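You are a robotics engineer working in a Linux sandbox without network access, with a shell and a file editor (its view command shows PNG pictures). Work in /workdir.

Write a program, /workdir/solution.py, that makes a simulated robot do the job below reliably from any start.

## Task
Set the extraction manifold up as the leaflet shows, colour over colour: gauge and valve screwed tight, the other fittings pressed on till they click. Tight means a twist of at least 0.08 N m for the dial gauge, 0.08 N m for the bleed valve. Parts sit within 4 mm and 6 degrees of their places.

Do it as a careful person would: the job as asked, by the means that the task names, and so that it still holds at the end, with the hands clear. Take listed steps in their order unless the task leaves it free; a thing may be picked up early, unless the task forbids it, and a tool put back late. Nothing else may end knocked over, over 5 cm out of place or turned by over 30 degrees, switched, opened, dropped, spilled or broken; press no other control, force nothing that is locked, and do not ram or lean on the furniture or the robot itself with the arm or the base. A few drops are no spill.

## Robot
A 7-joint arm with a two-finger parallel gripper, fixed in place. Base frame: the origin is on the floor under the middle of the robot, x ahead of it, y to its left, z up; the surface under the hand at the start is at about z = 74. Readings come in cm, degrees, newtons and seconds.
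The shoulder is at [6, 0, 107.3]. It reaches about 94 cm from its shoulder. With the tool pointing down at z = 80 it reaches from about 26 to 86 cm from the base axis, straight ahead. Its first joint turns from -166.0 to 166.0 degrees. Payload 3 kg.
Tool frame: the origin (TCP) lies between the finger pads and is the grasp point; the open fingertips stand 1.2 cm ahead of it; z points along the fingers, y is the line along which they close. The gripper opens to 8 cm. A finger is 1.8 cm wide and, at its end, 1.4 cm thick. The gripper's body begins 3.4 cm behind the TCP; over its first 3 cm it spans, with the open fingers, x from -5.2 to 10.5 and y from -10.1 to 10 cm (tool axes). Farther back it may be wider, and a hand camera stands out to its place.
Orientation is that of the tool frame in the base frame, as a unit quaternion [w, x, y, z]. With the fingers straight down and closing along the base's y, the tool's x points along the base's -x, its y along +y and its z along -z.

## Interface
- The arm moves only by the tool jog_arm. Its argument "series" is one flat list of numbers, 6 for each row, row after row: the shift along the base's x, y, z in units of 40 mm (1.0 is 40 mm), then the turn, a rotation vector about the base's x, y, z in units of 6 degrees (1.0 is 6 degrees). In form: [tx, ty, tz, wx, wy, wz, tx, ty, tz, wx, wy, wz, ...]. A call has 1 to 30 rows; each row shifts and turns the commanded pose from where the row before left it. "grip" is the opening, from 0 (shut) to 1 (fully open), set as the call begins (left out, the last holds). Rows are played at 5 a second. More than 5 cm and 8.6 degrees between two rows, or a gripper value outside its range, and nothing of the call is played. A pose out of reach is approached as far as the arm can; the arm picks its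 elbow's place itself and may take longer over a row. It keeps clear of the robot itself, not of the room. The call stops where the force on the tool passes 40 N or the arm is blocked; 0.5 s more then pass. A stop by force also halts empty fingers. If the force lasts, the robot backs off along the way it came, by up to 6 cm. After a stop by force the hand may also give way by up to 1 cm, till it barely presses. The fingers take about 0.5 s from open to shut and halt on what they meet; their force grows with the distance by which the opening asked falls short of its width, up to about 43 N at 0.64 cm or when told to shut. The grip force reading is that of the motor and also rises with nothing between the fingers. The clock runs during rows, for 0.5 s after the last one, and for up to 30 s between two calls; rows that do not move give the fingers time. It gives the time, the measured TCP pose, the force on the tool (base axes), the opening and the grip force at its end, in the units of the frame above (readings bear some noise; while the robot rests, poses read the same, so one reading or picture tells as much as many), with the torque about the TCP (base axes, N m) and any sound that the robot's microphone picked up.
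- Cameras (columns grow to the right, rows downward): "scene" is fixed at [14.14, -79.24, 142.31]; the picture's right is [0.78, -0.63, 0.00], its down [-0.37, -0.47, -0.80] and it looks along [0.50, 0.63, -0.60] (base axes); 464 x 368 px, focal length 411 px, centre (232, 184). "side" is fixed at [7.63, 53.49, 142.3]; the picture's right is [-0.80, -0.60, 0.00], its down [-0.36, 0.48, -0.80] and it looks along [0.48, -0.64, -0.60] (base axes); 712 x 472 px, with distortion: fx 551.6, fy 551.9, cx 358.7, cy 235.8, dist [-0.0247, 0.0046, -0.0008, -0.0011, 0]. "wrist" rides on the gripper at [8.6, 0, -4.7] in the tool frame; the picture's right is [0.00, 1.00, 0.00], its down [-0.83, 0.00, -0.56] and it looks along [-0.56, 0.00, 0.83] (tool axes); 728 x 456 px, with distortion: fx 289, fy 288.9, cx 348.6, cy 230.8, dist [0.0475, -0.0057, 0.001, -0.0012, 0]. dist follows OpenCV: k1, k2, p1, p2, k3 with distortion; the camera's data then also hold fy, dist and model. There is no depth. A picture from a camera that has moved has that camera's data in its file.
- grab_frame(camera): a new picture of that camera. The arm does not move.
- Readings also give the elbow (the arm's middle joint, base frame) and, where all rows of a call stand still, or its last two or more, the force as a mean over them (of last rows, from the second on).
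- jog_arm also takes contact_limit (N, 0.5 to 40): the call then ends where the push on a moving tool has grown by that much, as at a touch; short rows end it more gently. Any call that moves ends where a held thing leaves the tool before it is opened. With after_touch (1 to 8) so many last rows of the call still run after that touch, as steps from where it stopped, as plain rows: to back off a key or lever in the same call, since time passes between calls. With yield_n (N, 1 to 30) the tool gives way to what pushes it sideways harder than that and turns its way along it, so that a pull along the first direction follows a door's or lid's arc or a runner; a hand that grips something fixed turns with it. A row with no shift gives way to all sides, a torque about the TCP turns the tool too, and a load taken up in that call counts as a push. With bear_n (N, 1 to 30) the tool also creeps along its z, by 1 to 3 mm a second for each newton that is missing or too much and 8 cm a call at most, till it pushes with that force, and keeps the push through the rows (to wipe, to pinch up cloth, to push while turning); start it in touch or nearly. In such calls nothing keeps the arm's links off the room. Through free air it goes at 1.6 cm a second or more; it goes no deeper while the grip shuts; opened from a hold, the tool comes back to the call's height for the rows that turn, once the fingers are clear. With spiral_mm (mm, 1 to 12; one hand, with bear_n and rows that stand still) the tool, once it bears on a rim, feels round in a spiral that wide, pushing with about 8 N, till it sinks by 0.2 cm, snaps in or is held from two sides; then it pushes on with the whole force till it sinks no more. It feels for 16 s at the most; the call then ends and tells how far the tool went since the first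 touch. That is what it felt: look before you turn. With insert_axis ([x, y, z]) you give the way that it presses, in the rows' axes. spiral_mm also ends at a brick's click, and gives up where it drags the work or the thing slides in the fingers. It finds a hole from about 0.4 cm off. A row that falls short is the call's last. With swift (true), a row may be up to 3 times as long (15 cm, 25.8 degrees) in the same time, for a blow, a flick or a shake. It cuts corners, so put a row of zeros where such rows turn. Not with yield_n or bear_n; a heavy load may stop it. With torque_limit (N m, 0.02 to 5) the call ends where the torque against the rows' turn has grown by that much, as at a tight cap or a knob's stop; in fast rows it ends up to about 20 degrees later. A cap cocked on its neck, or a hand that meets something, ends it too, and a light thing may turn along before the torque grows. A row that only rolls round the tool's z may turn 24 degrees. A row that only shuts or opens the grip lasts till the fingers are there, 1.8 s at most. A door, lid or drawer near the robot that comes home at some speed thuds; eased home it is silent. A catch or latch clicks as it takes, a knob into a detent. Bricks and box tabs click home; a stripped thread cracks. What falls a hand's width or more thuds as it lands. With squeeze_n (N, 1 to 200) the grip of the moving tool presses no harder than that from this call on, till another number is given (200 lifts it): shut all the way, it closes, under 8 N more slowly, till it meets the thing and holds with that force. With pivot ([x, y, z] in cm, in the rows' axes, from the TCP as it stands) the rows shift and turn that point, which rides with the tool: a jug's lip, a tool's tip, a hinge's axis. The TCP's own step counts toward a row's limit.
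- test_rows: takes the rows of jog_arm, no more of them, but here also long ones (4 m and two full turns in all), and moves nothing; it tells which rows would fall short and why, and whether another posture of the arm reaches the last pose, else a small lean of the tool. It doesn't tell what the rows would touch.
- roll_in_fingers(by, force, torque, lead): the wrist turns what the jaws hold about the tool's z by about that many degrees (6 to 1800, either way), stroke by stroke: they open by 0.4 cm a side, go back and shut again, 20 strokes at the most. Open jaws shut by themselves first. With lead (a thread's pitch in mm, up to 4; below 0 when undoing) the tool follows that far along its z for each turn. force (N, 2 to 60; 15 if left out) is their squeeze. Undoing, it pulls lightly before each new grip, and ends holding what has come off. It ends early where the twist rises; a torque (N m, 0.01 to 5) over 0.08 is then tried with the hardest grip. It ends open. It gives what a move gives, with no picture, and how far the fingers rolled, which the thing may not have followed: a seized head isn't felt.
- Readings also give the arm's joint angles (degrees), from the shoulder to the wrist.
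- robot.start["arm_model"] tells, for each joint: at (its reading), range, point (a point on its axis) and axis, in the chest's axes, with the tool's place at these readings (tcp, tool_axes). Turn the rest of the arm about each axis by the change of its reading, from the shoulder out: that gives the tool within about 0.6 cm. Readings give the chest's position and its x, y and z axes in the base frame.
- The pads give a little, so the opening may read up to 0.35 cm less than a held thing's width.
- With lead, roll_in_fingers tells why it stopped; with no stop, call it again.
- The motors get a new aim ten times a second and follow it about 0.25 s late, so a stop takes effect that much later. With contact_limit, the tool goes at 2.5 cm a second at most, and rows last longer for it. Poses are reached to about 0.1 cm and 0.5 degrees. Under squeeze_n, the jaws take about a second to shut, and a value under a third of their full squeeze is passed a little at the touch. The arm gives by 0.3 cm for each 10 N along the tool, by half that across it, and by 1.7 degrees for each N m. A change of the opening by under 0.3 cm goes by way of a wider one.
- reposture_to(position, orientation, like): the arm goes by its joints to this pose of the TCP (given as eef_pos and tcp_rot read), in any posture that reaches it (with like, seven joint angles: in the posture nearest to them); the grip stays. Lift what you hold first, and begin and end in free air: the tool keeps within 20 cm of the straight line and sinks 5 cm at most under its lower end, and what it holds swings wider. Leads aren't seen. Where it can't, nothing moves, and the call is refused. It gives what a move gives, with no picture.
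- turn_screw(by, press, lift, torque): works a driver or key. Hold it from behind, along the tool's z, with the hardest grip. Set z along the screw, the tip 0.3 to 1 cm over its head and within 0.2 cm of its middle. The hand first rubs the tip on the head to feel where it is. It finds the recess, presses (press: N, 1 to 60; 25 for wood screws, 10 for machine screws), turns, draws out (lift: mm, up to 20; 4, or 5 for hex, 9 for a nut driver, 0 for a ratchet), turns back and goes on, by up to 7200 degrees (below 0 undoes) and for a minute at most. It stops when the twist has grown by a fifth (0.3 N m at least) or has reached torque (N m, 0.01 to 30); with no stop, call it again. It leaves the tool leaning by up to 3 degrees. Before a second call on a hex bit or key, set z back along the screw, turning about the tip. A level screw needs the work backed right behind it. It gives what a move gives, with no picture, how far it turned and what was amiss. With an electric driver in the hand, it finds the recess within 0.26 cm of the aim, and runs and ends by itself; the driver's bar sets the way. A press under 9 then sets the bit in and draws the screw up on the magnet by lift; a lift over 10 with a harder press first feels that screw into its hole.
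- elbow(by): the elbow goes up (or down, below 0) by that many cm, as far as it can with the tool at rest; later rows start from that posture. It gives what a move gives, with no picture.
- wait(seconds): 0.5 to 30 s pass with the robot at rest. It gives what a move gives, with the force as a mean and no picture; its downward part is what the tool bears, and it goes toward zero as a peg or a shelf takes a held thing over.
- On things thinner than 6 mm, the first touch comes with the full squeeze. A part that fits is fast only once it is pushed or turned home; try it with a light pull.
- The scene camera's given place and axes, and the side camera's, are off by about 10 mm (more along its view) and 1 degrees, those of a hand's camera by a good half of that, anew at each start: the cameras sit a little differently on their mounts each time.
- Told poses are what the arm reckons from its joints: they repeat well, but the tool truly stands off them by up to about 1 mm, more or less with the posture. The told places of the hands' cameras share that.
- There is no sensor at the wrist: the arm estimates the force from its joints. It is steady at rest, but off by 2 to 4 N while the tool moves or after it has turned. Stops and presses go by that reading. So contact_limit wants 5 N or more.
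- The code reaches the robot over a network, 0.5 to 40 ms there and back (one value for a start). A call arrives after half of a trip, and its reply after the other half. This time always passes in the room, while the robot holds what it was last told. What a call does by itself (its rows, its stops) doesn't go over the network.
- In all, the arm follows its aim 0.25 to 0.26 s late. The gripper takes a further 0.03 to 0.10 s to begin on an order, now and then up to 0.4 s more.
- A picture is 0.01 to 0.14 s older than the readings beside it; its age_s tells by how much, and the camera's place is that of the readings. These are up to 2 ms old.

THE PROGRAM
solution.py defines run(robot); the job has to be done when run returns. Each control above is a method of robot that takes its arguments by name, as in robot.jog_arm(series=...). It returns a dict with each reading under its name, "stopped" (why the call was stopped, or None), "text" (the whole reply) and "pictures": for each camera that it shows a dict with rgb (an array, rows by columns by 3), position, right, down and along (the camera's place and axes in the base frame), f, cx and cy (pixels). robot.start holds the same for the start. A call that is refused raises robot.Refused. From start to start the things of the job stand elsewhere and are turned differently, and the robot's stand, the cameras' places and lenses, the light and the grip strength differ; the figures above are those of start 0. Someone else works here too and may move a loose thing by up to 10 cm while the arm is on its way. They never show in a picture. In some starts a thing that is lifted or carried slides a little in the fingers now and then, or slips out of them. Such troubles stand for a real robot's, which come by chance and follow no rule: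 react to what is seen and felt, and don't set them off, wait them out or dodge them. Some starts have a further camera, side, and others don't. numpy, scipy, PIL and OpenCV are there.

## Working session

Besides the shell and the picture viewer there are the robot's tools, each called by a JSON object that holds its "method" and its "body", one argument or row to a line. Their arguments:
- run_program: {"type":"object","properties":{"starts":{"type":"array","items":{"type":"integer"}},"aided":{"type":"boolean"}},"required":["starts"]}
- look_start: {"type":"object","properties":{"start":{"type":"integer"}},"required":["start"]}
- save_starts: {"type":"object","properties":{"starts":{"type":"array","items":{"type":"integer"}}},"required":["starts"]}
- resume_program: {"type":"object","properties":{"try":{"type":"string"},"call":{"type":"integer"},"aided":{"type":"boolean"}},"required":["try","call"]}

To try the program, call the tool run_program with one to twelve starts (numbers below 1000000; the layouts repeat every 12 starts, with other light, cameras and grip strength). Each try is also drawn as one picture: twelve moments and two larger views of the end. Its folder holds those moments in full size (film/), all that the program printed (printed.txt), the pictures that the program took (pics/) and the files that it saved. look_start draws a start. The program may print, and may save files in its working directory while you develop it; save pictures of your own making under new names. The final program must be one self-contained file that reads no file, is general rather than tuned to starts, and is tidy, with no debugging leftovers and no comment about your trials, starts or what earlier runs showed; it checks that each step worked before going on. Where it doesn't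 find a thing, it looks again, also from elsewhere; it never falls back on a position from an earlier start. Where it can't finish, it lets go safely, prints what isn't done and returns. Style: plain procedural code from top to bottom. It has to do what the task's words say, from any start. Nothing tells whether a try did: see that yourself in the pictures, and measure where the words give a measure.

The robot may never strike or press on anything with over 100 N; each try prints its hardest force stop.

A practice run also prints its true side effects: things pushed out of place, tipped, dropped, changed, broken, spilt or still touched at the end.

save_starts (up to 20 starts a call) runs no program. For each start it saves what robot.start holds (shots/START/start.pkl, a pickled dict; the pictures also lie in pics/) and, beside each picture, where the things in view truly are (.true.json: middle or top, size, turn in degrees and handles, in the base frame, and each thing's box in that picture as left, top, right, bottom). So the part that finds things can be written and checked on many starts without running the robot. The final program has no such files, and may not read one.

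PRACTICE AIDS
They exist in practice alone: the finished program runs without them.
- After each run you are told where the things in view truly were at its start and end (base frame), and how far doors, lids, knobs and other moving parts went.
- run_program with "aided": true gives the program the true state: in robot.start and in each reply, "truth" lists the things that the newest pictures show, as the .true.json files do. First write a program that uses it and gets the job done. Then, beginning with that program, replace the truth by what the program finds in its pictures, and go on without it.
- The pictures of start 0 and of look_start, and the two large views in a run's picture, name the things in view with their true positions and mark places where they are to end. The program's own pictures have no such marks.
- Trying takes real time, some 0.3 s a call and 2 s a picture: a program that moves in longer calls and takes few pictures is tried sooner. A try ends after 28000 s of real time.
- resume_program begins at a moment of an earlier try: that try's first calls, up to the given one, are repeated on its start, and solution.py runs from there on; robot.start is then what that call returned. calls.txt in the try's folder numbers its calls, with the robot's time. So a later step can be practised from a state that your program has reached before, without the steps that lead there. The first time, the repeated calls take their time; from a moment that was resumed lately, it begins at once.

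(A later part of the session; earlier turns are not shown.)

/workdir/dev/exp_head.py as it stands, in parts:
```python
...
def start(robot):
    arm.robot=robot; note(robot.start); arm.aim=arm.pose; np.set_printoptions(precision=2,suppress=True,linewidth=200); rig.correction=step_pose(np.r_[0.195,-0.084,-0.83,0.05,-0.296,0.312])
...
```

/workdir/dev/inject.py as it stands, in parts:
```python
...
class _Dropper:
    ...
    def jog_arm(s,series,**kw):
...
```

View /workdir/runs/042_start1076/film.png

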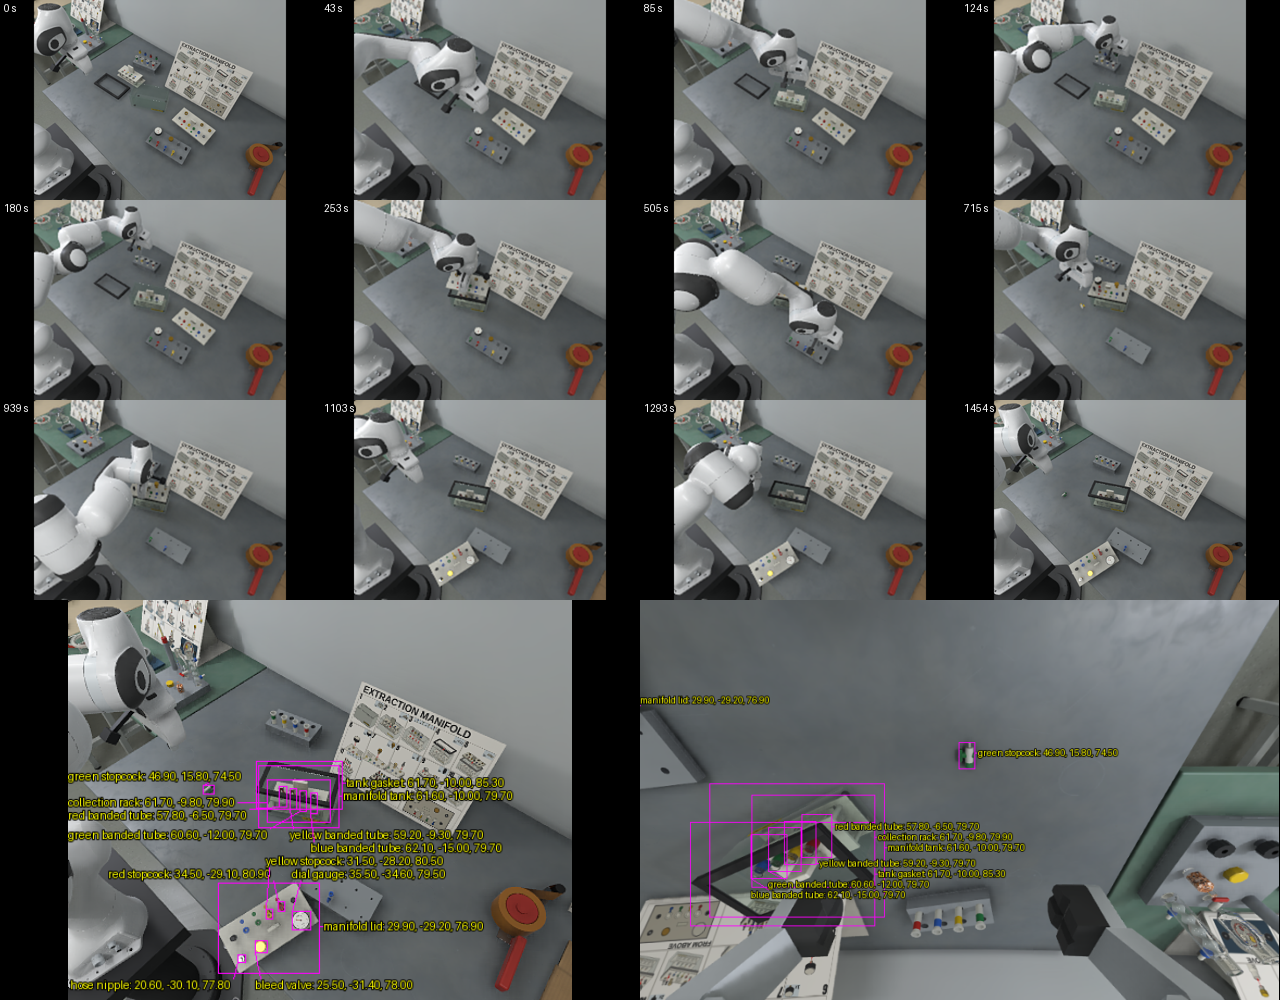

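```bash
cd /workdir && cat > dev/seq.py <<'EOF'
import sys,glob,json,numpy as np
run=sys.argv[1]; lo,hi=int(sys.argv[2]),int(sys.argv[3])
L=[l.split() for l in open(f'runs/{run}/calls.txt')]; T=[0]+[float(l[1]) for l in L]
fs=sorted(glob.glob(f'runs/{run}/pics/*_wrist.json'),key=lambda f:int(f.split('/')[-1].split('_')[0]))[1:]
k=0; acc=[]
for i,l in enumerate(L):
    if l[3]=='grab_frame':
        d=json.load(open(fs[k])); 
        R=np.c_[d['right'],d['down'],d['along']]; z=R@[0,-0.563,0.8265]; x=R@[0,-0.8265,-0.563]
        tcp=np.array(d['position'])-8.58*x+4.68*z
        if lo<=i+1<=hi: print(i+1,f't={T[i+1]:.0f}',fs[k].split('/')[-1][:3],tcp.round(1),'lean',round(np.degrees(np.arccos(-z[2]))),' '.join(acc))
        k+=1; acc=[]
    else: acc.append(f"{'R' if l[3][0]=='r' else ''}{T[i+1]-T[i]:.1f}")
EOF
python3 dev/seq.py 042_start1076 270 470; ls runs/042_start1076/pics | head -5; cat runs/042_start1076/pics/005_wrist.json | head -c 600
```

```text
274 t=587 314 [ 63.4 -18.1  93.7] lean 0 1.2 2.3 1.0 1.1 1.3
000_scene.json
000_scene.png
000_side.json
000_side.png
000_wrist.json
{"position": [49.27, -38.69, 99.14], "right": [0.0423, 0.9991, -0.0052], "down": [0.8244, -0.032, 0.5652], "along": [0.5645, -0.0282, -0.825], "f": 289.0, "cx": 348.6, "cy": 230.8, "fy": 288.9, "dist": [0.0475, -0.0057, 0.001, -0.0012, 0], "model": "radial", "age_s": 0.109}/workdir/dev/seq.py:11: RuntimeWarning: invalid value encountered in arccos
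  if lo<=i+1<=hi: print(i+1,f't={T[i+1]:.0f}',fs[k].split('/')[-1][:3],tcp.round(1),'lean',round(np.degrees(np.arccos(-z[2]))),' '.join(acc))
Traceback (most recent call last):
  File "/workdir/dev/seq.py", line 11, in <module>
    if lo<=i+1<=hi: print(i+1,f't={T[i+1]:.0f}',fs[k].split('/')[-1][:3],tcp.round(1),'lean',round(np.degrees(np.arccos(-z[2]))),' '.join(acc))
                                                                                             ~~~~~^^^^^^^^^^^^^^^^^^^^^^^^^^^^^^
ValueError: cannot convert float NaN to integer
```

```bash
cd /workdir && sed -i 's/np.arccos(-z\[2\])/np.arccos(min(1,-z[2]))/' dev/seq.py && python3 dev/seq.py 042_start1076 295 520
```

```text
295 t=621 336 [57.2 -6.9 94.5] lean 0 3.0 0.9 1.1 1.3
297 t=624 338 [ 45.3 -40.2  95. ] lean 0 3.2
299 t=631 341 [ 45.5 -40.2  82.6] lean 0 6.8
304 t=637 346 [ 45.4 -40.2  81.1] lean 0 2.1 2.2 1.1 1.1
308 t=646 350 [ 53.9 -17.   99.5] lean 20 1.8 3.0 4.1
311 t=653 353 [ 48.6 -28.1  85.2] lean 10 1.8 4.7
314 t=662 356 [ 47.5 -29.   85.1] lean 10 4.3 4.7
318 t=688 361 [ 47.2 -27.6  81.9] lean 15 17.4 2.5 6.1
323 t=694 366 [ 47.1 -27.6  80.3] lean 15 2.2 2.1 1.1 1.1
326 t=702 369 [43.5  2.9 99.5] lean 20 6.0 1.5
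329 t=710 372 [49.2  1.4 88.6] lean 15 4.8 3.3
331 t=715 374 [48.5  1.4 95.5] lean 20 5.0
334 t=741 378 [48.5  2.4 80. ] lean 20 19.6 6.8
336 t=748 380 [48.5  2.4 80. ] lean 20 7.2
342 t=764 387 [45.8 -0.9 99.4] lean 20 7.1 2.1 1.1 1.1 4.3
345 t=774 390 [49.7 -1.8 88.6] lean 15 6.6 3.4
348 t=782 393 [49.  -1.8 95.5] lean 20 6.7 0.7
351 t=806 397 [47.9 -2.1 80. ] lean 20 17.3 6.8
356 t=818 402 [47.8 -2.1 78.4] lean 20 8.6 2.1 1.1 1.1
365 t=848 412 [41.7 15.9 99.4] lean 20 7.0 1.9 7.5 2.3 1.2 1.3 6.5 1.5
368 t=855 415 [46.9 14.9 83.1] lean 10 1.4 5.5
371 t=865 418 [45.9 13.9 83.1] lean 10 4.4 5.6
374 t=885 421 [46.2 15.2 79.9] lean 35 13.2 6.9
379 t=891 427 [46.3 15.2 78.5] lean 35 1.9 2.1 1.1 1.1
382 t=896 430 [58.6 -9.8 96.4] lean 0 1.5 3.4
385 t=904 433 [ 58.3 -10.4  91.8] lean 56 3.3 4.3
387 t=905 435 [ 58.3 -10.4  91.1] lean 56 1.4
397 t=922 445 [59.1 -9.5 95.3] lean 0 2.1 0.9 1.4 1.0 1.5 1.1 1.3 4.7 2.9
399 t=929 447 [59.1 -9.5 95.3] lean 0 6.8
401 t=935 449 [59.1 -9.6 95.4] lean 0 6.8
406 t=941 455 [59.1 -9.5 93.8] lean 0 1.6 2.1 1.1 1.1
409 t=949 458 [59.1 -9.6 92.5] lean 0 4.7 2.7
412 t=954 461 [59.1 -9.6 91.7] lean 0 2.6 3.0
425 t=970 474 [59.1 -9.5 95.4] lean 0 2.2 1.0 1.5 1.0 1.6 0.9 1.5 0.9 1.5 1.2 1.3 1.2
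428 t=975 477 [58.8 -9.5 94.8] lean 0 3.9 0.9
433 t=981 482 [58.7 -9.5 93. ] lean 0 1.7 2.1 1.1 1.1
435 t=983 484 [58.8 -9.8 92.4] lean 0 1.8
437 t=989 487 [ 48.   -6.  112.1] lean 0 6.4
439 t=992 489 [ 46.  -24.1 105. ] lean 0 2.4
441 t=995 491 [ 40.   6. 104.] lean 0 3.1
443 t=998 493 [ 62.  -24.1 105. ] lean 0 3.2
445 t=1002 495 [ 60.  12. 105.] lean 0 3.6
447 t=1006 497 [ 33.9 -34.1 104. ] lean 0 4.5
451 t=1013 501 [ 43.4 -27.1  95.2] lean 7 2.0 1.3 3.2
453 t=1017 503 [ 41.9 -27.   99.5] lean 20 4.2
456 t=1023 506 [ 45.3 -25.8  85.1] lean 10 1.4 4.8
459 t=1032 509 [ 44.4 -24.7  85.1] lean 10 4.2 4.8
462 t=1052 513 [ 43.9 -24.7  82.4] lean 18 13.5 6.3
467 t=1058 518 [ 43.6 -25.2  81. ] lean 17 1.8 2.1 1.1 1.3
471 t=1069 522 [ 60.2 -12.4  97. ] lean 7 1.8 6.5 2.9
473 t=1073 524 [ 47.9  -6.1 112. ] lean 0 3.5
475 t=1075 526 [ 46.  -24.1 105. ] lean 0 2.4
477 t=1078 528 [ 40.   6. 104.] lean 0 3.1
479 t=1082 530 [ 62.  -24.1 105. ] lean 0 3.2
481 t=1085 532 [ 60.   11.9 105. ] lean 0 3.4
483 t=1089 534 [ 33.9 -34.1 104. ] lean 0 4.3
486 t=1094 537 [ 60.2 -12.5  97.1] lean 7 2.1 2.7
488 t=1098 539 [ 47.9  -6.1 112. ] lean 0 3.5
490 t=1100 541 [ 46.  -24.1 105.1] lean 0 2.5
492 t=1103 544 [ 39.9   5.9 104. ] lean 0 3.0
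494 t=1107 546 [ 62.  -24.1 105. ] lean 0 3.4
496 t=1110 548 [ 60.   11.9 105. ] lean 0 3.5
498 t=1114 550 [ 34. -34. 104.] lean 0 4.3
501 t=1119 553 [ 60.1 -12.3  97. ] lean 7 1.8 2.8
503 t=1123 555 [ 47.9  -6.  112. ] lean 0 3.8
505 t=1125 557 [ 45.9 -24.  105. ] lean 0 2.6
507 t=1129 559 [ 39.9   6.  104. ] lean 0 3.4
509 t=1132 561 [ 62.  -24.1 105. ] lean 0 3.5
511 t=1136 563 [ 60.  12. 105.] lean 0 3.5
513 t=1140 565 [ 33.9 -34.1 104. ] lean 0 4.3
520 t=1160 572 [43.7 16.2 99.5] lean 20 4.4 7.9 2.3 1.0 1.3 2.5
```

```bash
cd /workdir && cat > dev/pics.py <<'EOF'
import sys,cv2,glob,numpy as np
# usage: pics.py RUN scale x0,y0,x1,y1 n...
run,k=sys.argv[1],float(sys.argv[2]); x0,y0,x1,y1=map(int,sys.argv[3].split(','))
ims=[]
for n in sys.argv[4:]:
    im=cv2.imread(f'runs/{run}/pics/{int(n):03d}_wrist.png')[y0:y1,x0:x1][::-1,::-1]
    im=cv2.resize(np.clip(im*1.2,0,255).astype(np.uint8),None,fx=k,fy=k,interpolation=cv2.INTER_CUBIC); cv2.putText(im,n,(4,16),0,0.55,(0,255,255),1); ims.append(im)
c=max(1,1500//ims[0].shape[1])
while len(ims)%c: ims.append(0*ims[0])
cv2.imwrite('o.png',np.vstack([np.hstack(ims[i:i+c]) for i in range(0,len(ims),c)]))
EOF
python3 dev/pics.py 042_start1076 1.5 225,20,475,260 427 430 433 435 445 449 455 458 461 474 477 482 484
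```

```text
(no output)
```

View /workdir/o.png

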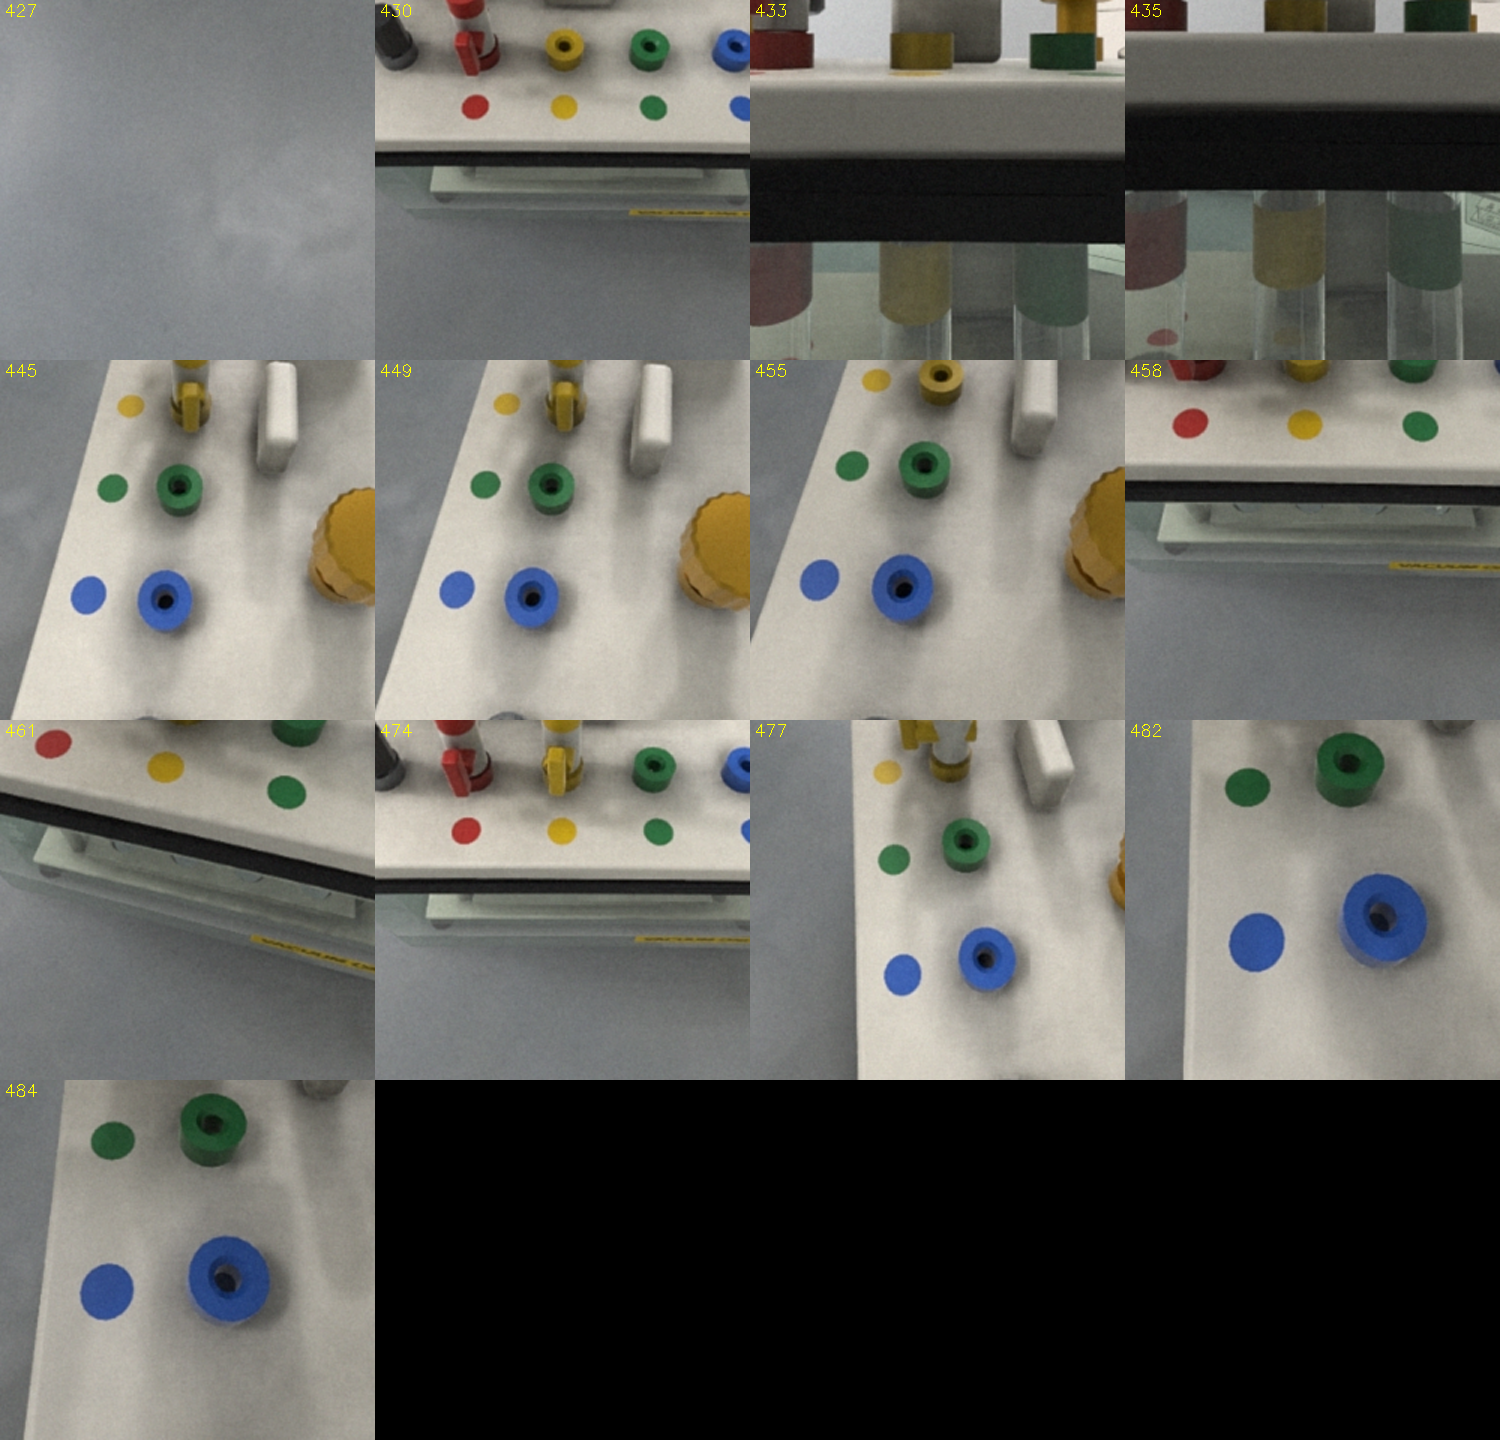

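```bash
cd /workdir && cat > solution.py <<'EOF'
def run(robot):
    print([l for l in robot.start["text"].splitlines() if not l.startswith(("joint", "elbow", "chest", "tcp"))])
EOF
python3 dev/seq.py 042_start1077 140 275
```

```text
146 t=237 174 [ 50.5 -11.8  96.5] lean 0 1.2 1.9 1.7 0.9 2.8 1.1 1.3 3.3
148 t=240 177 [50.8 -9.3 98.9] lean 0 3.6
150 t=243 179 [ 65.8 -38.8  89.5] lean 0 3.0
152 t=246 181 [ 65.8 -38.8  83.7] lean 0 3.2
157 t=252 186 [ 65.8 -38.9  82.2] lean 0 1.3 2.2 1.1 1.1
160 t=257 190 [ 63.1 -39.2  99.6] lean 20 1.3 3.9
162 t=260 192 [ 63.2 -44.2 104.1] lean 20 2.8
164 t=263 194 [ 63.9 -42.4 104. ] lean 20 2.7
166 t=297 197 [50.8 -9.1 99. ] lean 1 33.7
169 t=303 200 [ 66.4 -39.4  83.7] lean 0 3.0 3.0
174 t=308 205 [ 66.5 -39.4  82.3] lean 0 1.4 2.1 1.1 1.2
178 t=314 210 [56.7 -9.4 92.3] lean 0 1.3 3.0 1.3
191 t=335 224 [56.8 -9.4 98.4] lean 0 1.7 1.5 2.4 1.3 1.5 1.5 2.0 1.5 1.9 0.9 1.3 3.4
193 t=338 226 [ 53.5 -27.6  92.9] lean 0 3.3
195 t=344 228 [ 53.6 -27.7  82.7] lean 0 5.5
200 t=350 234 [ 53.6 -27.7  81.2] lean 0 2.1 2.1 1.2 1.1
203 t=355 237 [58.8 -2.6 94.7] lean 0 1.2 3.8
205 t=357 239 [58.8 -2.6 92.1] lean 0 2.0
211 t=450 247 [58.9 -2.7 94.5] lean 0 1.2 2.1 R66.1 R22.0 1.3
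213 t=453 249 [ 51.2 -35.1  94.6] lean 0 3.1
215 t=459 251 [ 51.2 -35.   83.1] lean 0 6.1
220 t=466 256 [ 51.2 -35.   81.5] lean 0 1.8 2.1 1.2 1.1
224 t=470 260 [ 52.3 -25.8  99.4] lean 20 1.2 2.1 1.5
226 t=474 263 [ 54.2 -27.6  99.4] lean 20 3.4
228 t=480 265 [ 54.2 -23.7  99.4] lean 20 6.5
230 t=484 267 [ 45.9 -24.1 104.9] lean 0 3.6
232 t=486 269 [ 34.  -34.1 103.9] lean 0 1.7
234 t=488 271 [ 62.  -24.1 105. ] lean 1 2.5
236 t=490 273 [ 48.   -6.1 112. ] lean 0 2.0
238 t=492 275 [ 39.9   5.9 103.9] lean 0 1.9
240 t=494 277 [ 60.1  12.  105. ] lean 0 2.1
242 t=498 279 [ 51.1 -35.   94.6] lean 0 3.5
244 t=501 282 [ 49.3 -35.   99.5] lean 20 3.0
246 t=504 284 [ 51.2 -36.8  99.5] lean 20 3.5
248 t=511 286 [ 51.2 -32.9  99.5] lean 20 6.5
250 t=514 288 [ 34.1 -33.9 103.9] lean 0 3.6
252 t=516 290 [ 46.1 -23.9 104.9] lean 0 1.6
254 t=518 292 [ 62.1 -23.9 104.9] lean 0 1.7
256 t=520 294 [ 48.  -6. 112.] lean 0 2.0
258 t=522 296 [ 40.    6.  103.9] lean 0 1.9
260 t=524 298 [ 60.   12.1 105. ] lean 0 2.1
262 t=527 301 [ 51.1 -35.   94.5] lean 1 3.7
264 t=530 303 [ 49.3 -35.   99.5] lean 20 3.2
266 t=534 305 [ 51.2 -36.8  99.5] lean 20 3.5
268 t=540 307 [ 51.2 -32.9  99.5] lean 20 6.5
270 t=544 309 [ 34.1 -33.9 104. ] lean 0 3.7
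272 t=546 311 [ 46.1 -23.9 104.9] lean 0 1.6
274 t=547 313 [ 62.1 -24.  104.9] lean 0 1.6
```

{"method": "resume_program", "body": {
  "try": "042_start1076",
  "call": 431
}}

```text
start 1076: the program ran to its end; ended at 980 s after 0 calls; force stops 0; side effects: spe cock yellow is still touched; picture: runs/043_start1076/film.png
truly, at the start (base frame, cm): manifold tank middle [61.6, -10.0, 79.7], turned -63.0 degrees; collection rack middle [68.3, 14.1, 78.9], turned -86.0 degrees; tank gasket middle [55.1, 18.2, 74.5], turned -85.0 degrees; manifold lid middle [64.9, -38.9, 77.0], turned -92.0 degrees; red banded tube middle [86.8, 12.6, 78.9], turned -78.0 degrees; yellow banded tube middle [84.9, 21.2, 78.9], turned -78.0 degrees; green banded tube middle [87.7, 8.3, 78.9], turned -78.0 degrees; blue banded tube middle [85.8, 16.9, 78.9], turned -78.0 degrees; dial gauge middle [49.4, -27.2, 77.1], turned -81.0 degrees; bleed valve middle [50.5, -34.9, 76.9], turned -81.0 degrees; hose nipple middle [51.2, -39.3, 77.4], turned -81.0 degrees; port stopper middle [46.5, -44.4, 76.5], turned -81.0 degrees; port stopper middle [51.8, -43.6, 76.5], turned -81.0 degrees; red stopcock middle [44.1, -31.4, 77.2], turned -81.0 degrees; yellow stopcock middle [45.4, -40.1, 77.2], turned -81.0 degrees; green stopcock middle [43.5, -27.1, 77.2], turned -81.0 degrees
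truly, at the end (base frame, cm): manifold tank middle [61.6, -10.0, 79.7], turned -63.0 degrees; collection rack middle [61.7, -9.8, 79.9], turned -63.0 degrees; tank gasket middle [61.7, -9.9, 85.3], turned -63.0 degrees; manifold lid middle [61.6, -9.9, 86.3], turned -63.0 degrees; red banded tube middle [57.8, -6.5, 79.7], turned -62.0 degrees; yellow banded tube middle [59.2, -9.3, 79.7], turned -62.0 degrees; green banded tube middle [60.6, -12.0, 79.7], turned -64.0 degrees; blue banded tube middle [62.1, -15.0, 79.7], turned -63.0 degrees; dial gauge middle [60.8, -2.2, 89.0], turned -58.0 degrees; bleed valve middle [65.6, -11.6, 88.8], turned -59.0 degrees; hose nipple middle [67.9, -16.1, 89.3], turned -60.0 degrees; port stopper middle [56.2, -3.7, 88.4], turned -157.0 degrees; port stopper middle [63.5, -17.9, 88.4], turned -63.0 degrees; red stopcock middle [57.3, -6.7, 89.1], turned -63.0 degrees; yellow stopcock middle [58.8, -9.5, 89.1], turned -70.0 degrees; green stopcock middle [43.4, -27.1, 77.2], turned -81.0 degrees
['time: 979.9', 'eef_pos: [58.77, -9.43, 90.45]', 'contact_force: [-0.6, -1.1, 3.4]', 'mean force: [-0.7, -1.01, 3.7]', 'moment: [0.11, -0.27, -0.14]', 'grip_width: 2.24', 'grasp_force: 38.4', 'heard: snap']
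```

View /workdir/runs/042_start1077/film.png

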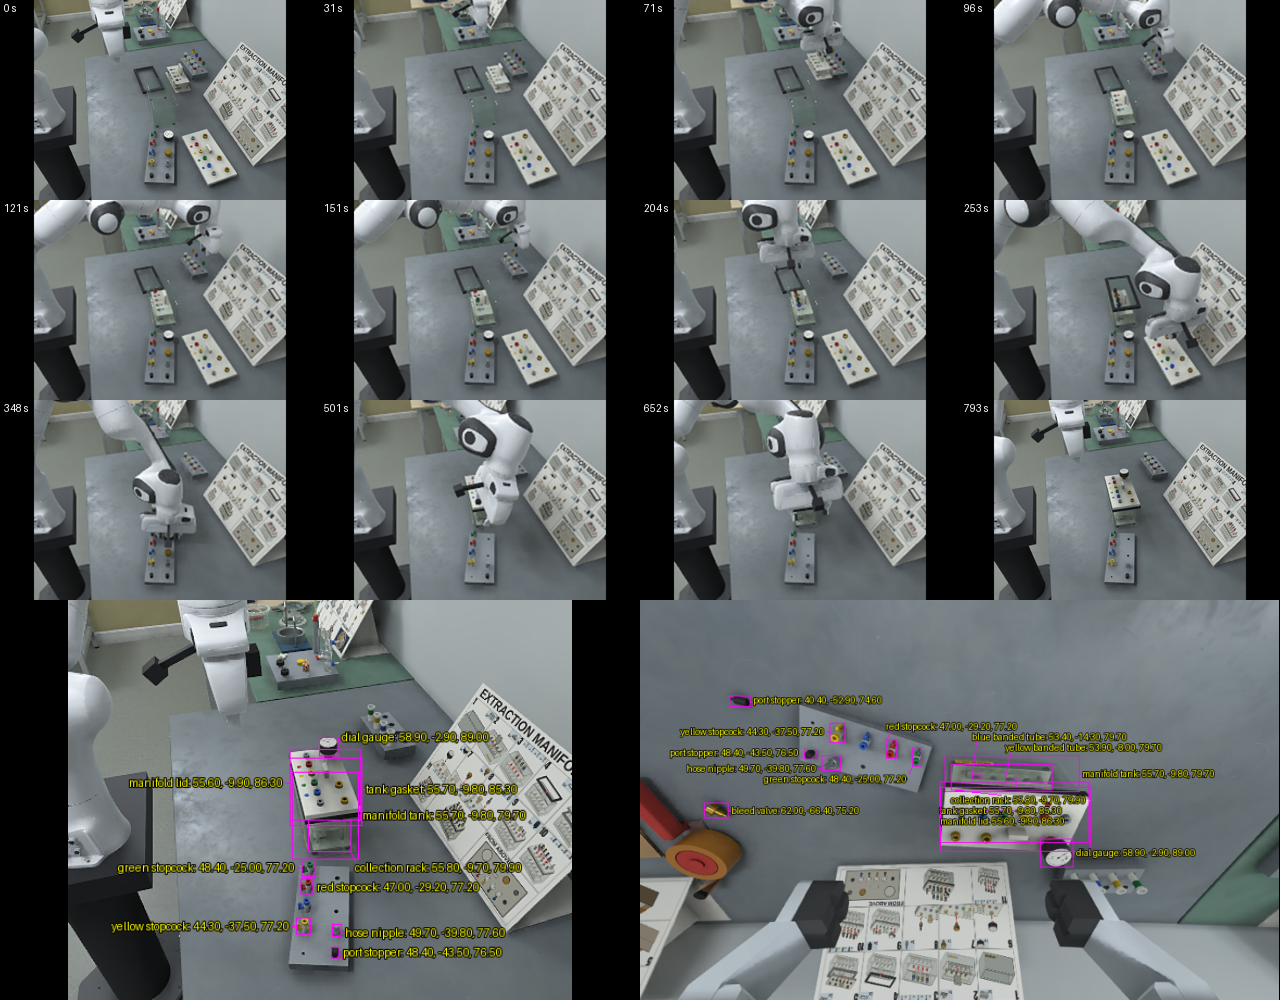

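```bash
cd /workdir && cat > solution.py <<'EOF'
def show(tag, r):
    print(tag, [l for l in r["text"].splitlines() if l.startswith(("eef", "contact", "grip", "grasp", "heard", "stopped"))], [(t["centre"], t["yaw"], t["tilt"]) for t in r.get("truth", []) if t["name"] == "yellow stopcock"])
def run(robot):
    show("start", robot.start)
    show("pic", robot.grab_frame(camera="wrist"))
    show("soft", robot.jog_arm(series=[0] * 12, grip=0, squeeze_n=5))
    show("pic", robot.grab_frame(camera="wrist"))
    show("lift", robot.jog_arm(series=[0, 0, 0.375, 0, 0, 0] * 2 + [0] * 6))
    show("pic", robot.grab_frame(camera="wrist"))
    show("hard", robot.jog_arm(series=[0] * 12, grip=0, squeeze_n=200))
    show("pic", robot.grab_frame(camera="wrist"))
EOF
python3 dev/seq.py 042_start1075 205 345
```

```text
215 t=427 250 [60.8 -4.4 95.3] lean 0 1.3 1.8 1.0 1.6 1.0 1.8 0.9 1.8 0.9 1.8 1.0 1.6 1.2 1.3 0.9 1.3 1.0 1.7 1.0 1.3 1.0 1.5 1.0 1.8 R65.5 R23.2 1.3
217 t=430 252 [ 54.6 -39.8  94.7] lean 0 2.9
219 t=436 254 [ 54.7 -39.7  83.3] lean 0 6.1
224 t=442 259 [ 54.6 -39.7  81.7] lean 0 1.9 2.1 1.2 1.1
227 t=446 262 [ 57.3 -14.2  96.9] lean 0 1.2 2.9
229 t=449 265 [ 57.3 -14.4  92.6] lean 0 2.7
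235 t=538 272 [ 57.2 -14.3  95.2] lean 0 1.3 2.2 R62.3 R21.6 1.3
237 t=540 274 [ 54.7 -44.1  94.8] lean 0 2.6
239 t=543 277 [ 52.8 -44.1  99.6] lean 20 2.5
241 t=546 279 [ 54.8 -46.   99.6] lean 20 3.5
243 t=553 281 [ 54.8 -42.1  99.5] lean 20 6.4
246 t=557 284 [ 54.7 -43.9  89.7] lean 15 1.4 2.8
249 t=564 287 [ 54.6 -44.2  89.7] lean 15 4.0 2.9
252 t=569 290 [ 54.6 -44.2  89.6] lean 15 2.4 2.8
254 t=576 293 [ 34.  -34.  103.9] lean 0 6.4
256 t=577 295 [ 46. -24. 105.] lean 0 1.7
258 t=579 297 [ 62.  -24.  104.9] lean 0 1.8
260 t=581 299 [ 48.   -6.1 112. ] lean 0 2.0
262 t=583 301 [ 40.    5.9 104. ] lean 0 1.8
264 t=585 303 [ 60.   11.9 105. ] lean 0 1.9
266 t=587 305 [ 49.1 -11.3  95.3] lean 20 2.6
269 t=591 308 [ 54.7 -44.1  94.7] lean 0 2.9 0.9
271 t=594 310 [ 52.9 -44.   99.5] lean 20 3.0
274 t=598 313 [ 54.6 -44.2  89.7] lean 15 1.4 2.9
277 t=605 316 [ 54.8 -44.3  89.7] lean 15 4.0 2.9
280 t=618 320 [ 55.8 -46.2  82.8] lean 20 6.4 6.3
287 t=635 327 [ 55.7 -46.2  82.8] lean 20 1.2 2.1 1.1 1.5 4.8 6.3
295 t=655 336 [ 56.3 -46.1  82.5] lean 21 1.2 2.2 1.1 1.1 6.8 1.5 5.8
302 t=673 343 [ 56.3 -46.1  82.5] lean 21 1.2 2.1 1.1 1.2 6.6 6.1
304 t=678 345 [ 52.8 -44.   99.4] lean 20 4.6
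306 t=681 347 [ 54.8 -45.8  99.4] lean 20 3.4
309 t=687 351 [ 54.6 -42.9  84.5] lean 10 1.4 4.9
312 t=695 354 [ 54.6 -41.9  99.3] lean 20 6.6 0.9
315 t=701 357 [ 54.7 -45.1  84.5] lean 10 1.4 4.9
318 t=710 360 [ 55.7 -44.1  84.5] lean 10 4.3 4.8
321 t=718 363 [ 55.5 -43.6  84.6] lean 10 2.7 4.8
324 t=725 367 [ 55.1 -43.2  84.5] lean 10 2.7 4.8
327 t=733 370 [ 54.6 -43.   84.5] lean 10 2.6 4.9
330 t=747 373 [ 54.6 -44.4  81.9] lean 0 8.4 5.9
335 t=753 378 [ 54.6 -44.3  80.4] lean 0 1.2 2.1 1.1 1.2
338 t=757 381 [ 55.3 -19.   96.5] lean 0 1.4 3.0
340 t=760 384 [ 55.3 -19.   91.9] lean 0 2.7
```

{"method": "resume_program", "body": {
  "try": "042_start1076",
  "call": 430,
  "aided": true
}}

```text
start 1076: the program ran to its end; ended at 983 s after 7 calls; force stops 0; side effects: spe cock yellow is still touched; picture: runs/044_start1076/film.png
truly, at the start (base frame, cm): manifold tank middle [61.6, -10.0, 79.7], turned -63.0 degrees; collection rack middle [68.3, 14.1, 78.9], turned -86.0 degrees; tank gasket middle [55.1, 18.2, 74.5], turned -85.0 degrees; manifold lid middle [64.9, -38.9, 77.0], turned -92.0 degrees; red banded tube middle [86.8, 12.6, 78.9], turned -78.0 degrees; yellow banded tube middle [84.9, 21.2, 78.9], turned -78.0 degrees; green banded tube middle [87.7, 8.3, 78.9], turned -78.0 degrees; blue banded tube middle [85.8, 16.9, 78.9], turned -78.0 degrees; dial gauge middle [49.4, -27.2, 77.1], turned -81.0 degrees; bleed valve middle [50.5, -34.9, 76.9], turned -81.0 degrees; hose nipple middle [51.2, -39.3, 77.4], turned -81.0 degrees; port stopper middle [46.5, -44.4, 76.5], turned -81.0 degrees; port stopper middle [51.8, -43.6, 76.5], turned -81.0 degrees; red stopcock middle [44.1, -31.4, 77.2], turned -81.0 degrees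; yellow stopcock middle [45.4, -40.1, 77.2], turned -81.0 degrees; green stopcock middle [43.5, -27.1, 77.2], turned -81.0 degrees
truly, at the end (base frame, cm): manifold tank middle [61.6, -10.0, 79.7], turned -63.0 degrees; collection rack middle [61.7, -9.8, 79.9], turned -63.0 degrees; tank gasket middle [61.5, -9.9, 85.3], turned -62.0 degrees; manifold lid middle [61.6, -9.8, 88.6], turned -62.0 degrees; red banded tube middle [57.8, -6.5, 79.7], turned -62.0 degrees; yellow banded tube middle [59.2, -9.3, 79.7], turned -62.0 degrees; green banded tube middle [60.6, -12.0, 79.7], turned -64.0 degrees; blue banded tube middle [62.1, -15.0, 79.7], turned -63.0 degrees; dial gauge middle [60.8, -2.2, 91.5], turned -57.0 degrees; bleed valve middle [65.8, -11.5, 91.0], turned -58.0 degrees; hose nipple middle [68.1, -15.9, 91.4], turned -59.0 degrees; port stopper middle [56.2, -3.7, 91.0], turned -156.0 degrees; port stopper middle [63.7, -17.8, 90.5], turned -62.0 degrees; red stopcock middle [57.3, -6.7, 91.6], turned -62.0 degrees; yellow stopcock middle [58.8, -9.5, 91.5], turned -69.0 degrees; green stopcock middle [43.4, -27.1, 77.2], turned -81.0 degrees
start ['eef_pos: [58.73, -9.46, 90.52]', 'contact_force: [-2.1, -1.6, 4.9]', 'grip_width: 3.46', 'grasp_force: 0.0'] [([58.7, -9.5, 89.2], -69.0, 0)]
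pic [] [([58.7, -9.5, 89.2], -69.0, 0)]
soft ['eef_pos: [58.69, -9.48, 90.31]', 'contact_force: [-1.2, -2.0, -0.1]', 'grip_width: 2.34', 'grasp_force: 3.5', 'heard: snap'] [([58.7, -9.5, 89.1], -70.0, 0)]
pic [] [([58.7, -9.5, 89.1], -70.0, 0)]
lift ['eef_pos: [58.75, -9.52, 93.3]', 'contact_force: [0.9, -1.3, -5.0]', 'grip_width: 2.34', 'grasp_force: 4.1'] [([58.7, -9.6, 91.7], -69.0, 7)]
pic [] [([58.7, -9.6, 91.7], -69.0, 7)]
hard ['eef_pos: [58.7, -9.5, 93.24]', 'contact_force: [1.5, -0.3, -6.1]', 'grip_width: 2.1', 'grasp_force: 36.9'] [([58.8, -9.5, 91.5], -69.0, 2)]
pic [] [([58.8, -9.5, 91.5], -69.0, 2)]
```

```bash
cd /workdir && cat > solution.py <<'EOF'
def show(tag, r):
    print(tag, [l for l in r["text"].splitlines() if l.startswith(("eef", "contact", "grip", "grasp", "heard", "stopped"))], [(t["centre"], t["yaw"], t["tilt"]) for t in r.get("truth", []) if t["name"] == "yellow stopcock"])
def run(robot):
    show("up", robot.jog_arm(series=[0, 0, 0.3 / 4, 0, 0, 0] + [0] * 6))
    show("close", robot.jog_arm(series=[0] * 12, grip=0, squeeze_n=200))
    show("pic", robot.grab_frame(camera="wrist"))
    show("lift", robot.jog_arm(series=[0, 0, 0.375, 0, 0, 0] * 2 + [0] * 6))
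    show("pic", robot.grab_frame(camera="wrist"))
EOF
python3 dev/pics.py 042_start1075 1.5 225,130,475,370 274 284 287 290 313 316 320 327 351 357 360 373
```

```text
(no output)
```

{"method": "resume_program", "body": {
  "try": "042_start1076",
  "call": 430,
  "aided": true
}}

```text
start 1076: the program ran to its end; ended at 982 s after 5 calls; force stops 0; side effects: spe cock yellow is still touched; picture: runs/045_start1076/film.png
truly, at the start (base frame, cm): manifold tank middle [61.6, -10.0, 79.7], turned -63.0 degrees; collection rack middle [68.3, 14.1, 78.9], turned -86.0 degrees; tank gasket middle [55.1, 18.2, 74.5], turned -85.0 degrees; manifold lid middle [64.9, -38.9, 77.0], turned -92.0 degrees; red banded tube middle [86.8, 12.6, 78.9], turned -78.0 degrees; yellow banded tube middle [84.9, 21.2, 78.9], turned -78.0 degrees; green banded tube middle [87.7, 8.3, 78.9], turned -78.0 degrees; blue banded tube middle [85.8, 16.9, 78.9], turned -78.0 degrees; dial gauge middle [49.4, -27.2, 77.1], turned -81.0 degrees; bleed valve middle [50.5, -34.9, 76.9], turned -81.0 degrees; hose nipple middle [51.2, -39.3, 77.4], turned -81.0 degrees; port stopper middle [46.5, -44.4, 76.5], turned -81.0 degrees; port stopper middle [51.8, -43.6, 76.5], turned -81.0 degrees; red stopcock middle [44.1, -31.4, 77.2], turned -81.0 degrees; yellow stopcock middle [45.4, -40.1, 77.2], turned -81.0 degrees; green stopcock middle [43.5, -27.1, 77.2], turned -81.0 degrees
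truly, at the end (base frame, cm): manifold tank middle [61.6, -10.0, 79.7], turned -63.0 degrees; collection rack middle [61.7, -9.8, 79.9], turned -63.0 degrees; tank gasket middle [61.7, -9.9, 85.3], turned -63.0 degrees; manifold lid middle [61.6, -9.9, 86.3], turned -63.0 degrees; red banded tube middle [57.8, -6.5, 79.7], turned -62.0 degrees; yellow banded tube middle [59.2, -9.3, 79.7], turned -62.0 degrees; green banded tube middle [60.6, -12.0, 79.7], turned -64.0 degrees; blue banded tube middle [62.1, -15.0, 79.7], turned -63.0 degrees; dial gauge middle [60.8, -2.2, 89.0], turned -58.0 degrees; bleed valve middle [65.6, -11.6, 88.8], turned -59.0 degrees; hose nipple middle [67.9, -16.1, 89.3], turned -60.0 degrees; port stopper middle [56.2, -3.7, 88.4], turned -157.0 degrees; port stopper middle [63.4, -17.9, 88.4], turned -63.0 degrees; red stopcock middle [57.3, -6.7, 89.1], turned -63.0 degrees; yellow stopcock middle [58.7, -9.5, 92.3], turned -69.0 degrees; green stopcock middle [43.4, -27.1, 77.2], turned -81.0 degrees
up ['eef_pos: [58.73, -9.46, 90.53]', 'contact_force: [-0.3, -1.2, -0.1]', 'grip_width: 3.5', 'grasp_force: 0.1'] [([58.7, -9.5, 89.2], -69.0, 0)]
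close ['eef_pos: [58.73, -9.46, 90.55]', 'contact_force: [-0.2, -0.8, -0.7]', 'grip_width: 2.24', 'grasp_force: 38.0'] [([58.7, -9.5, 89.2], -69.0, 0)]
pic [] [([58.7, -9.5, 89.2], -69.0, 0)]
lift ['eef_pos: [58.7, -9.48, 93.57]', 'contact_force: [0.4, -0.3, -1.9]', 'grip_width: 2.24', 'grasp_force: 37.6'] [([58.7, -9.5, 92.3], -69.0, 0)]
pic [] [([58.7, -9.5, 92.3], -69.0, 0)]
```

View /workdir/o.png

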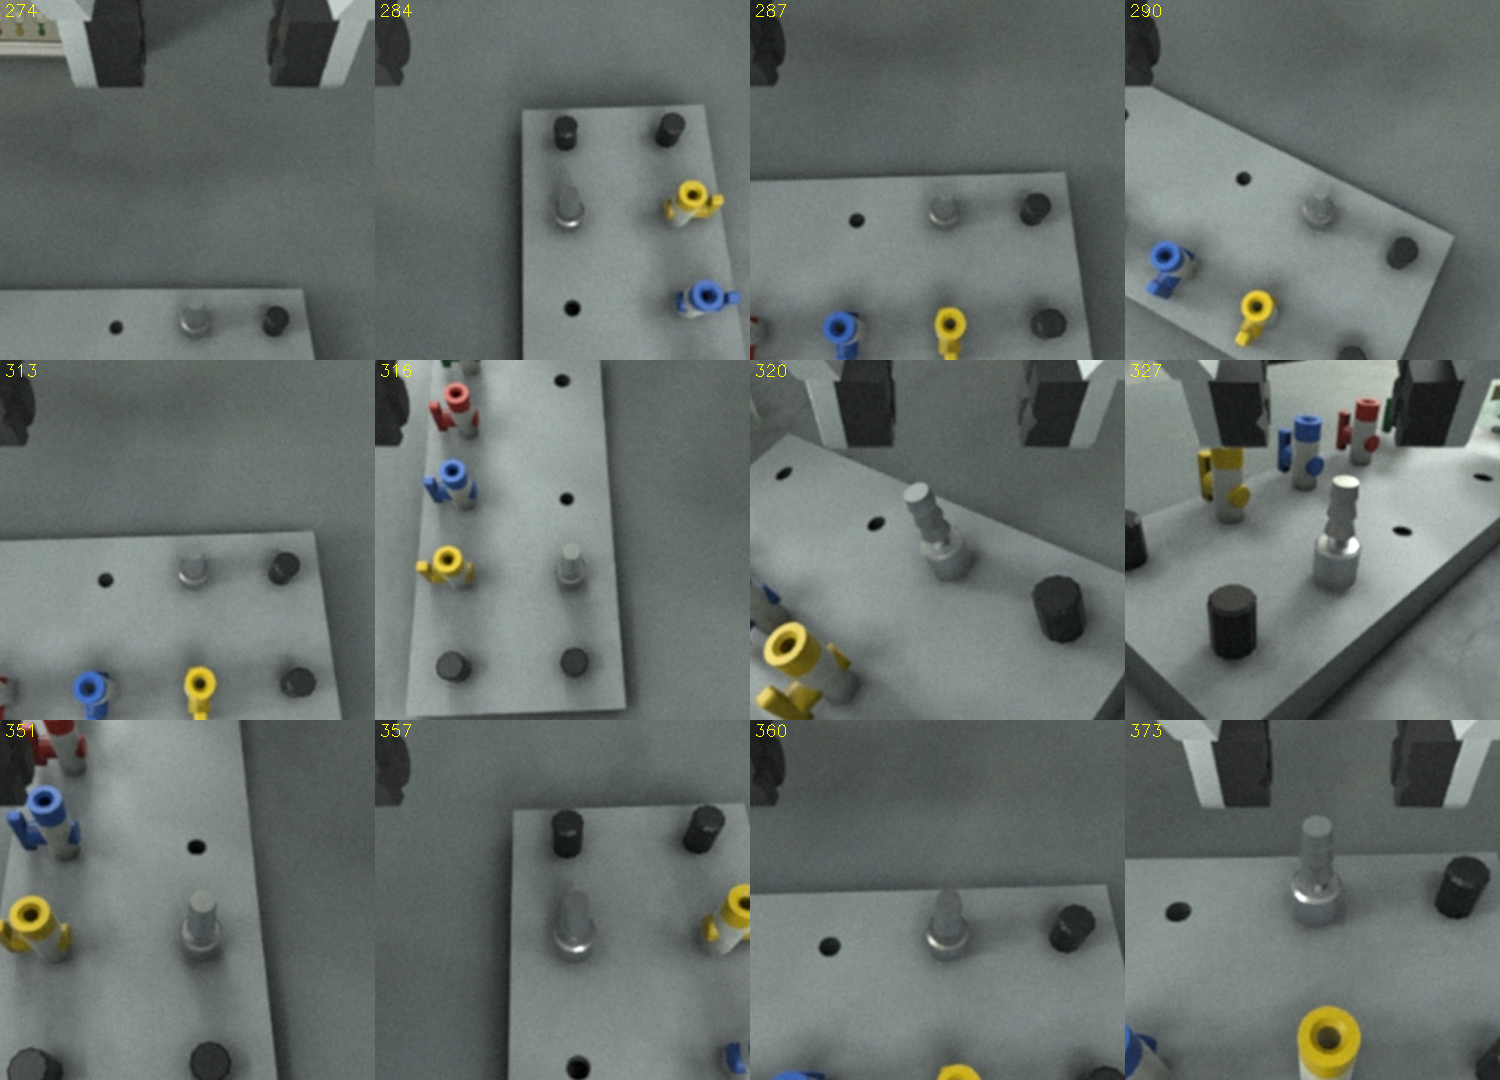

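```bash
cd /workdir && python3 - <<'EOF'
import json,numpy as np
for n in (461,474,477,482):
    d=json.load(open(f'runs/042_start1076/pics/{n}_wrist.json')); print(n,np.degrees(np.arctan2(d['right'][1],d['right'][0])).round(1))
EOF
python3 dev/seq.py 042_start1082 140 320; grep -h "still_ther fit nipple" runs/03[46]_*/log.txt | awk '{printf "%s ",$5}'
```

```text
461 130.3
474 116.7
477 -161.0
482 -160.8
145 t=231 173 [ 55.4 -14.6  96.6] lean 0 1.2 2.0 1.7 1.0 2.2 1.1 1.4 3.3
147 t=235 175 [ 54.6 -12.2  98.9] lean 0 3.6
149 t=238 177 [ 71.7 -38.6  89.4] lean 0 2.9
151 t=241 179 [ 71.7 -38.6  83.7] lean 0 3.3
155 t=248 184 [ 54.7 -12.3  98.9] lean 0 1.2 2.2 3.3
158 t=256 187 [ 71.7 -38.5  89.6] lean 0 6.9 0.9
160 t=259 190 [ 71.3 -38.5  83.7] lean 0 3.2
165 t=271 195 [ 54.6 -12.2  98.8] lean 0 1.4 2.1 6.6 1.7
167 t=274 198 [ 71.3 -38.7  89.4] lean 0 3.0
169 t=276 200 [ 70.4 -38.6  89.5] lean 0 2.5
171 t=280 202 [ 70.4 -38.6  83.7] lean 0 3.3
176 t=286 207 [ 70.4 -38.6  82.1] lean 0 1.4 2.1 1.2 1.1
180 t=291 212 [ 60.3 -10.3  92.3] lean 0 1.3 3.0 1.2
193 t=313 226 [ 60.3 -10.3  98.4] lean 0 1.7 1.6 2.3 1.4 1.5 1.6 1.9 1.6 1.7 1.6 1.3 3.8
195 t=316 228 [ 49.  -28.7  92.8] lean 0 2.3
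197 t=321 230 [ 49.1 -28.7  82.7] lean 0 5.8
202 t=328 236 [ 49.1 -28.7  81.2] lean 0 2.0 2.1 1.6 1.1
205 t=332 239 [60.  -3.1 94.7] lean 0 1.2 3.0
207 t=334 241 [60.  -3.1 92. ] lean 1 2.0
213 t=432 249 [60.  -3.3 94.7] lean 1 1.3 2.1 R69.6 R23.3 1.3
216 t=436 252 [ 51.7 -36.   94.7] lean 0 2.7 1.0
218 t=442 254 [ 51.7 -36.1  83.2] lean 0 6.1
223 t=449 259 [ 51.6 -36.   81.6] lean 0 2.2 2.2 1.3 1.2
226 t=453 262 [ 63.  -13.3  96.8] lean 0 1.2 3.0
228 t=456 265 [ 63.  -13.4  92.4] lean 0 2.7
234 t=545 272 [ 63.1 -13.4  95. ] lean 0 1.3 2.2 R62.7 R21.8 1.3
236 t=548 274 [ 53.1 -40.2  94.7] lean 0 2.7
238 t=551 277 [ 51.2 -40.2  99.5] lean 20 3.0
240 t=552 279 [ 52.4 -40.3  96.2] lean 20 1.2
242 t=556 281 [ 53.  -40.9  96.3] lean 20 3.5
244 t=562 283 [ 53.  -39.6  96.2] lean 20 6.3
246 t=573 285 [ 53.  -42.2  99.4] lean 20 10.4
249 t=577 288 [ 53.1 -40.5  89.4] lean 15 1.4 2.9
252 t=584 292 [ 52.8 -40.3  89.4] lean 15 4.1 2.9
255 t=600 295 [ 54.2 -42.4  82.1] lean 21 10.0 6.0
260 t=606 300 [ 54.2 -41.6  81. ] lean 18 1.2 2.2 1.1 1.2
263 t=613 304 [ 64.4 -18.2  96.3] lean 0 1.4 5.4
265 t=615 306 [ 64.3 -18.2  91.7] lean 0 2.7
270 t=623 311 [ 64.4 -18.3  91.7] lean 0 1.2 2.4 2.1 1.9
275 t=630 316 [ 64.5 -18.2  91.8] lean 0 1.3 2.2 2.2 1.8
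285 t=655 327 [44.2 16.  99.4] lean 20 1.3 2.4 2.1 3.6 7.6 2.3 1.6 1.4 2.5
288 t=662 330 [48.1 16.7 83. ] lean 10 1.4 5.4
291 t=672 333 [47.1 15.7 83. ] lean 10 4.3 5.5
294 t=688 337 [49.2 16.6 79.9] lean 35 8.7 6.8
299 t=694 342 [49.2 16.4 78.4] lean 35 1.9 2.1 1.1 1.2
302 t=699 345 [ 64.6 -18.2  95.9] lean 0 1.5 3.9
305 t=708 348 [ 64.3 -19.1  91.6] lean 56 3.9 4.3
313 t=719 356 [ 64.6 -18.2 100. ] lean 0 1.1 2.5 1.0 1.1 1.4 3.7 1.1
315 t=724 358 [ 49.3 -46.2  94.9] lean 1 4.1
317 t=730 361 [ 49.4 -46.2  81.8] lean 0 6.9
0.83 0.69 0.41 0.50 0.46 0.61 0.50 0.62 0.50 0.52 0.58 0.69 0.77 0.56 0.39 0.66 0.35 0.56 0.21 0.64 0.61 0.57 0.69 0.49 0.31 0.51 0.39 0.66 
```

```bash
cd /workdir && python3 dev/pics.py 042_start1082 1.0 110,0,610,400 177 179 187 190 198 200 202 207
```

```text
(no output)
```

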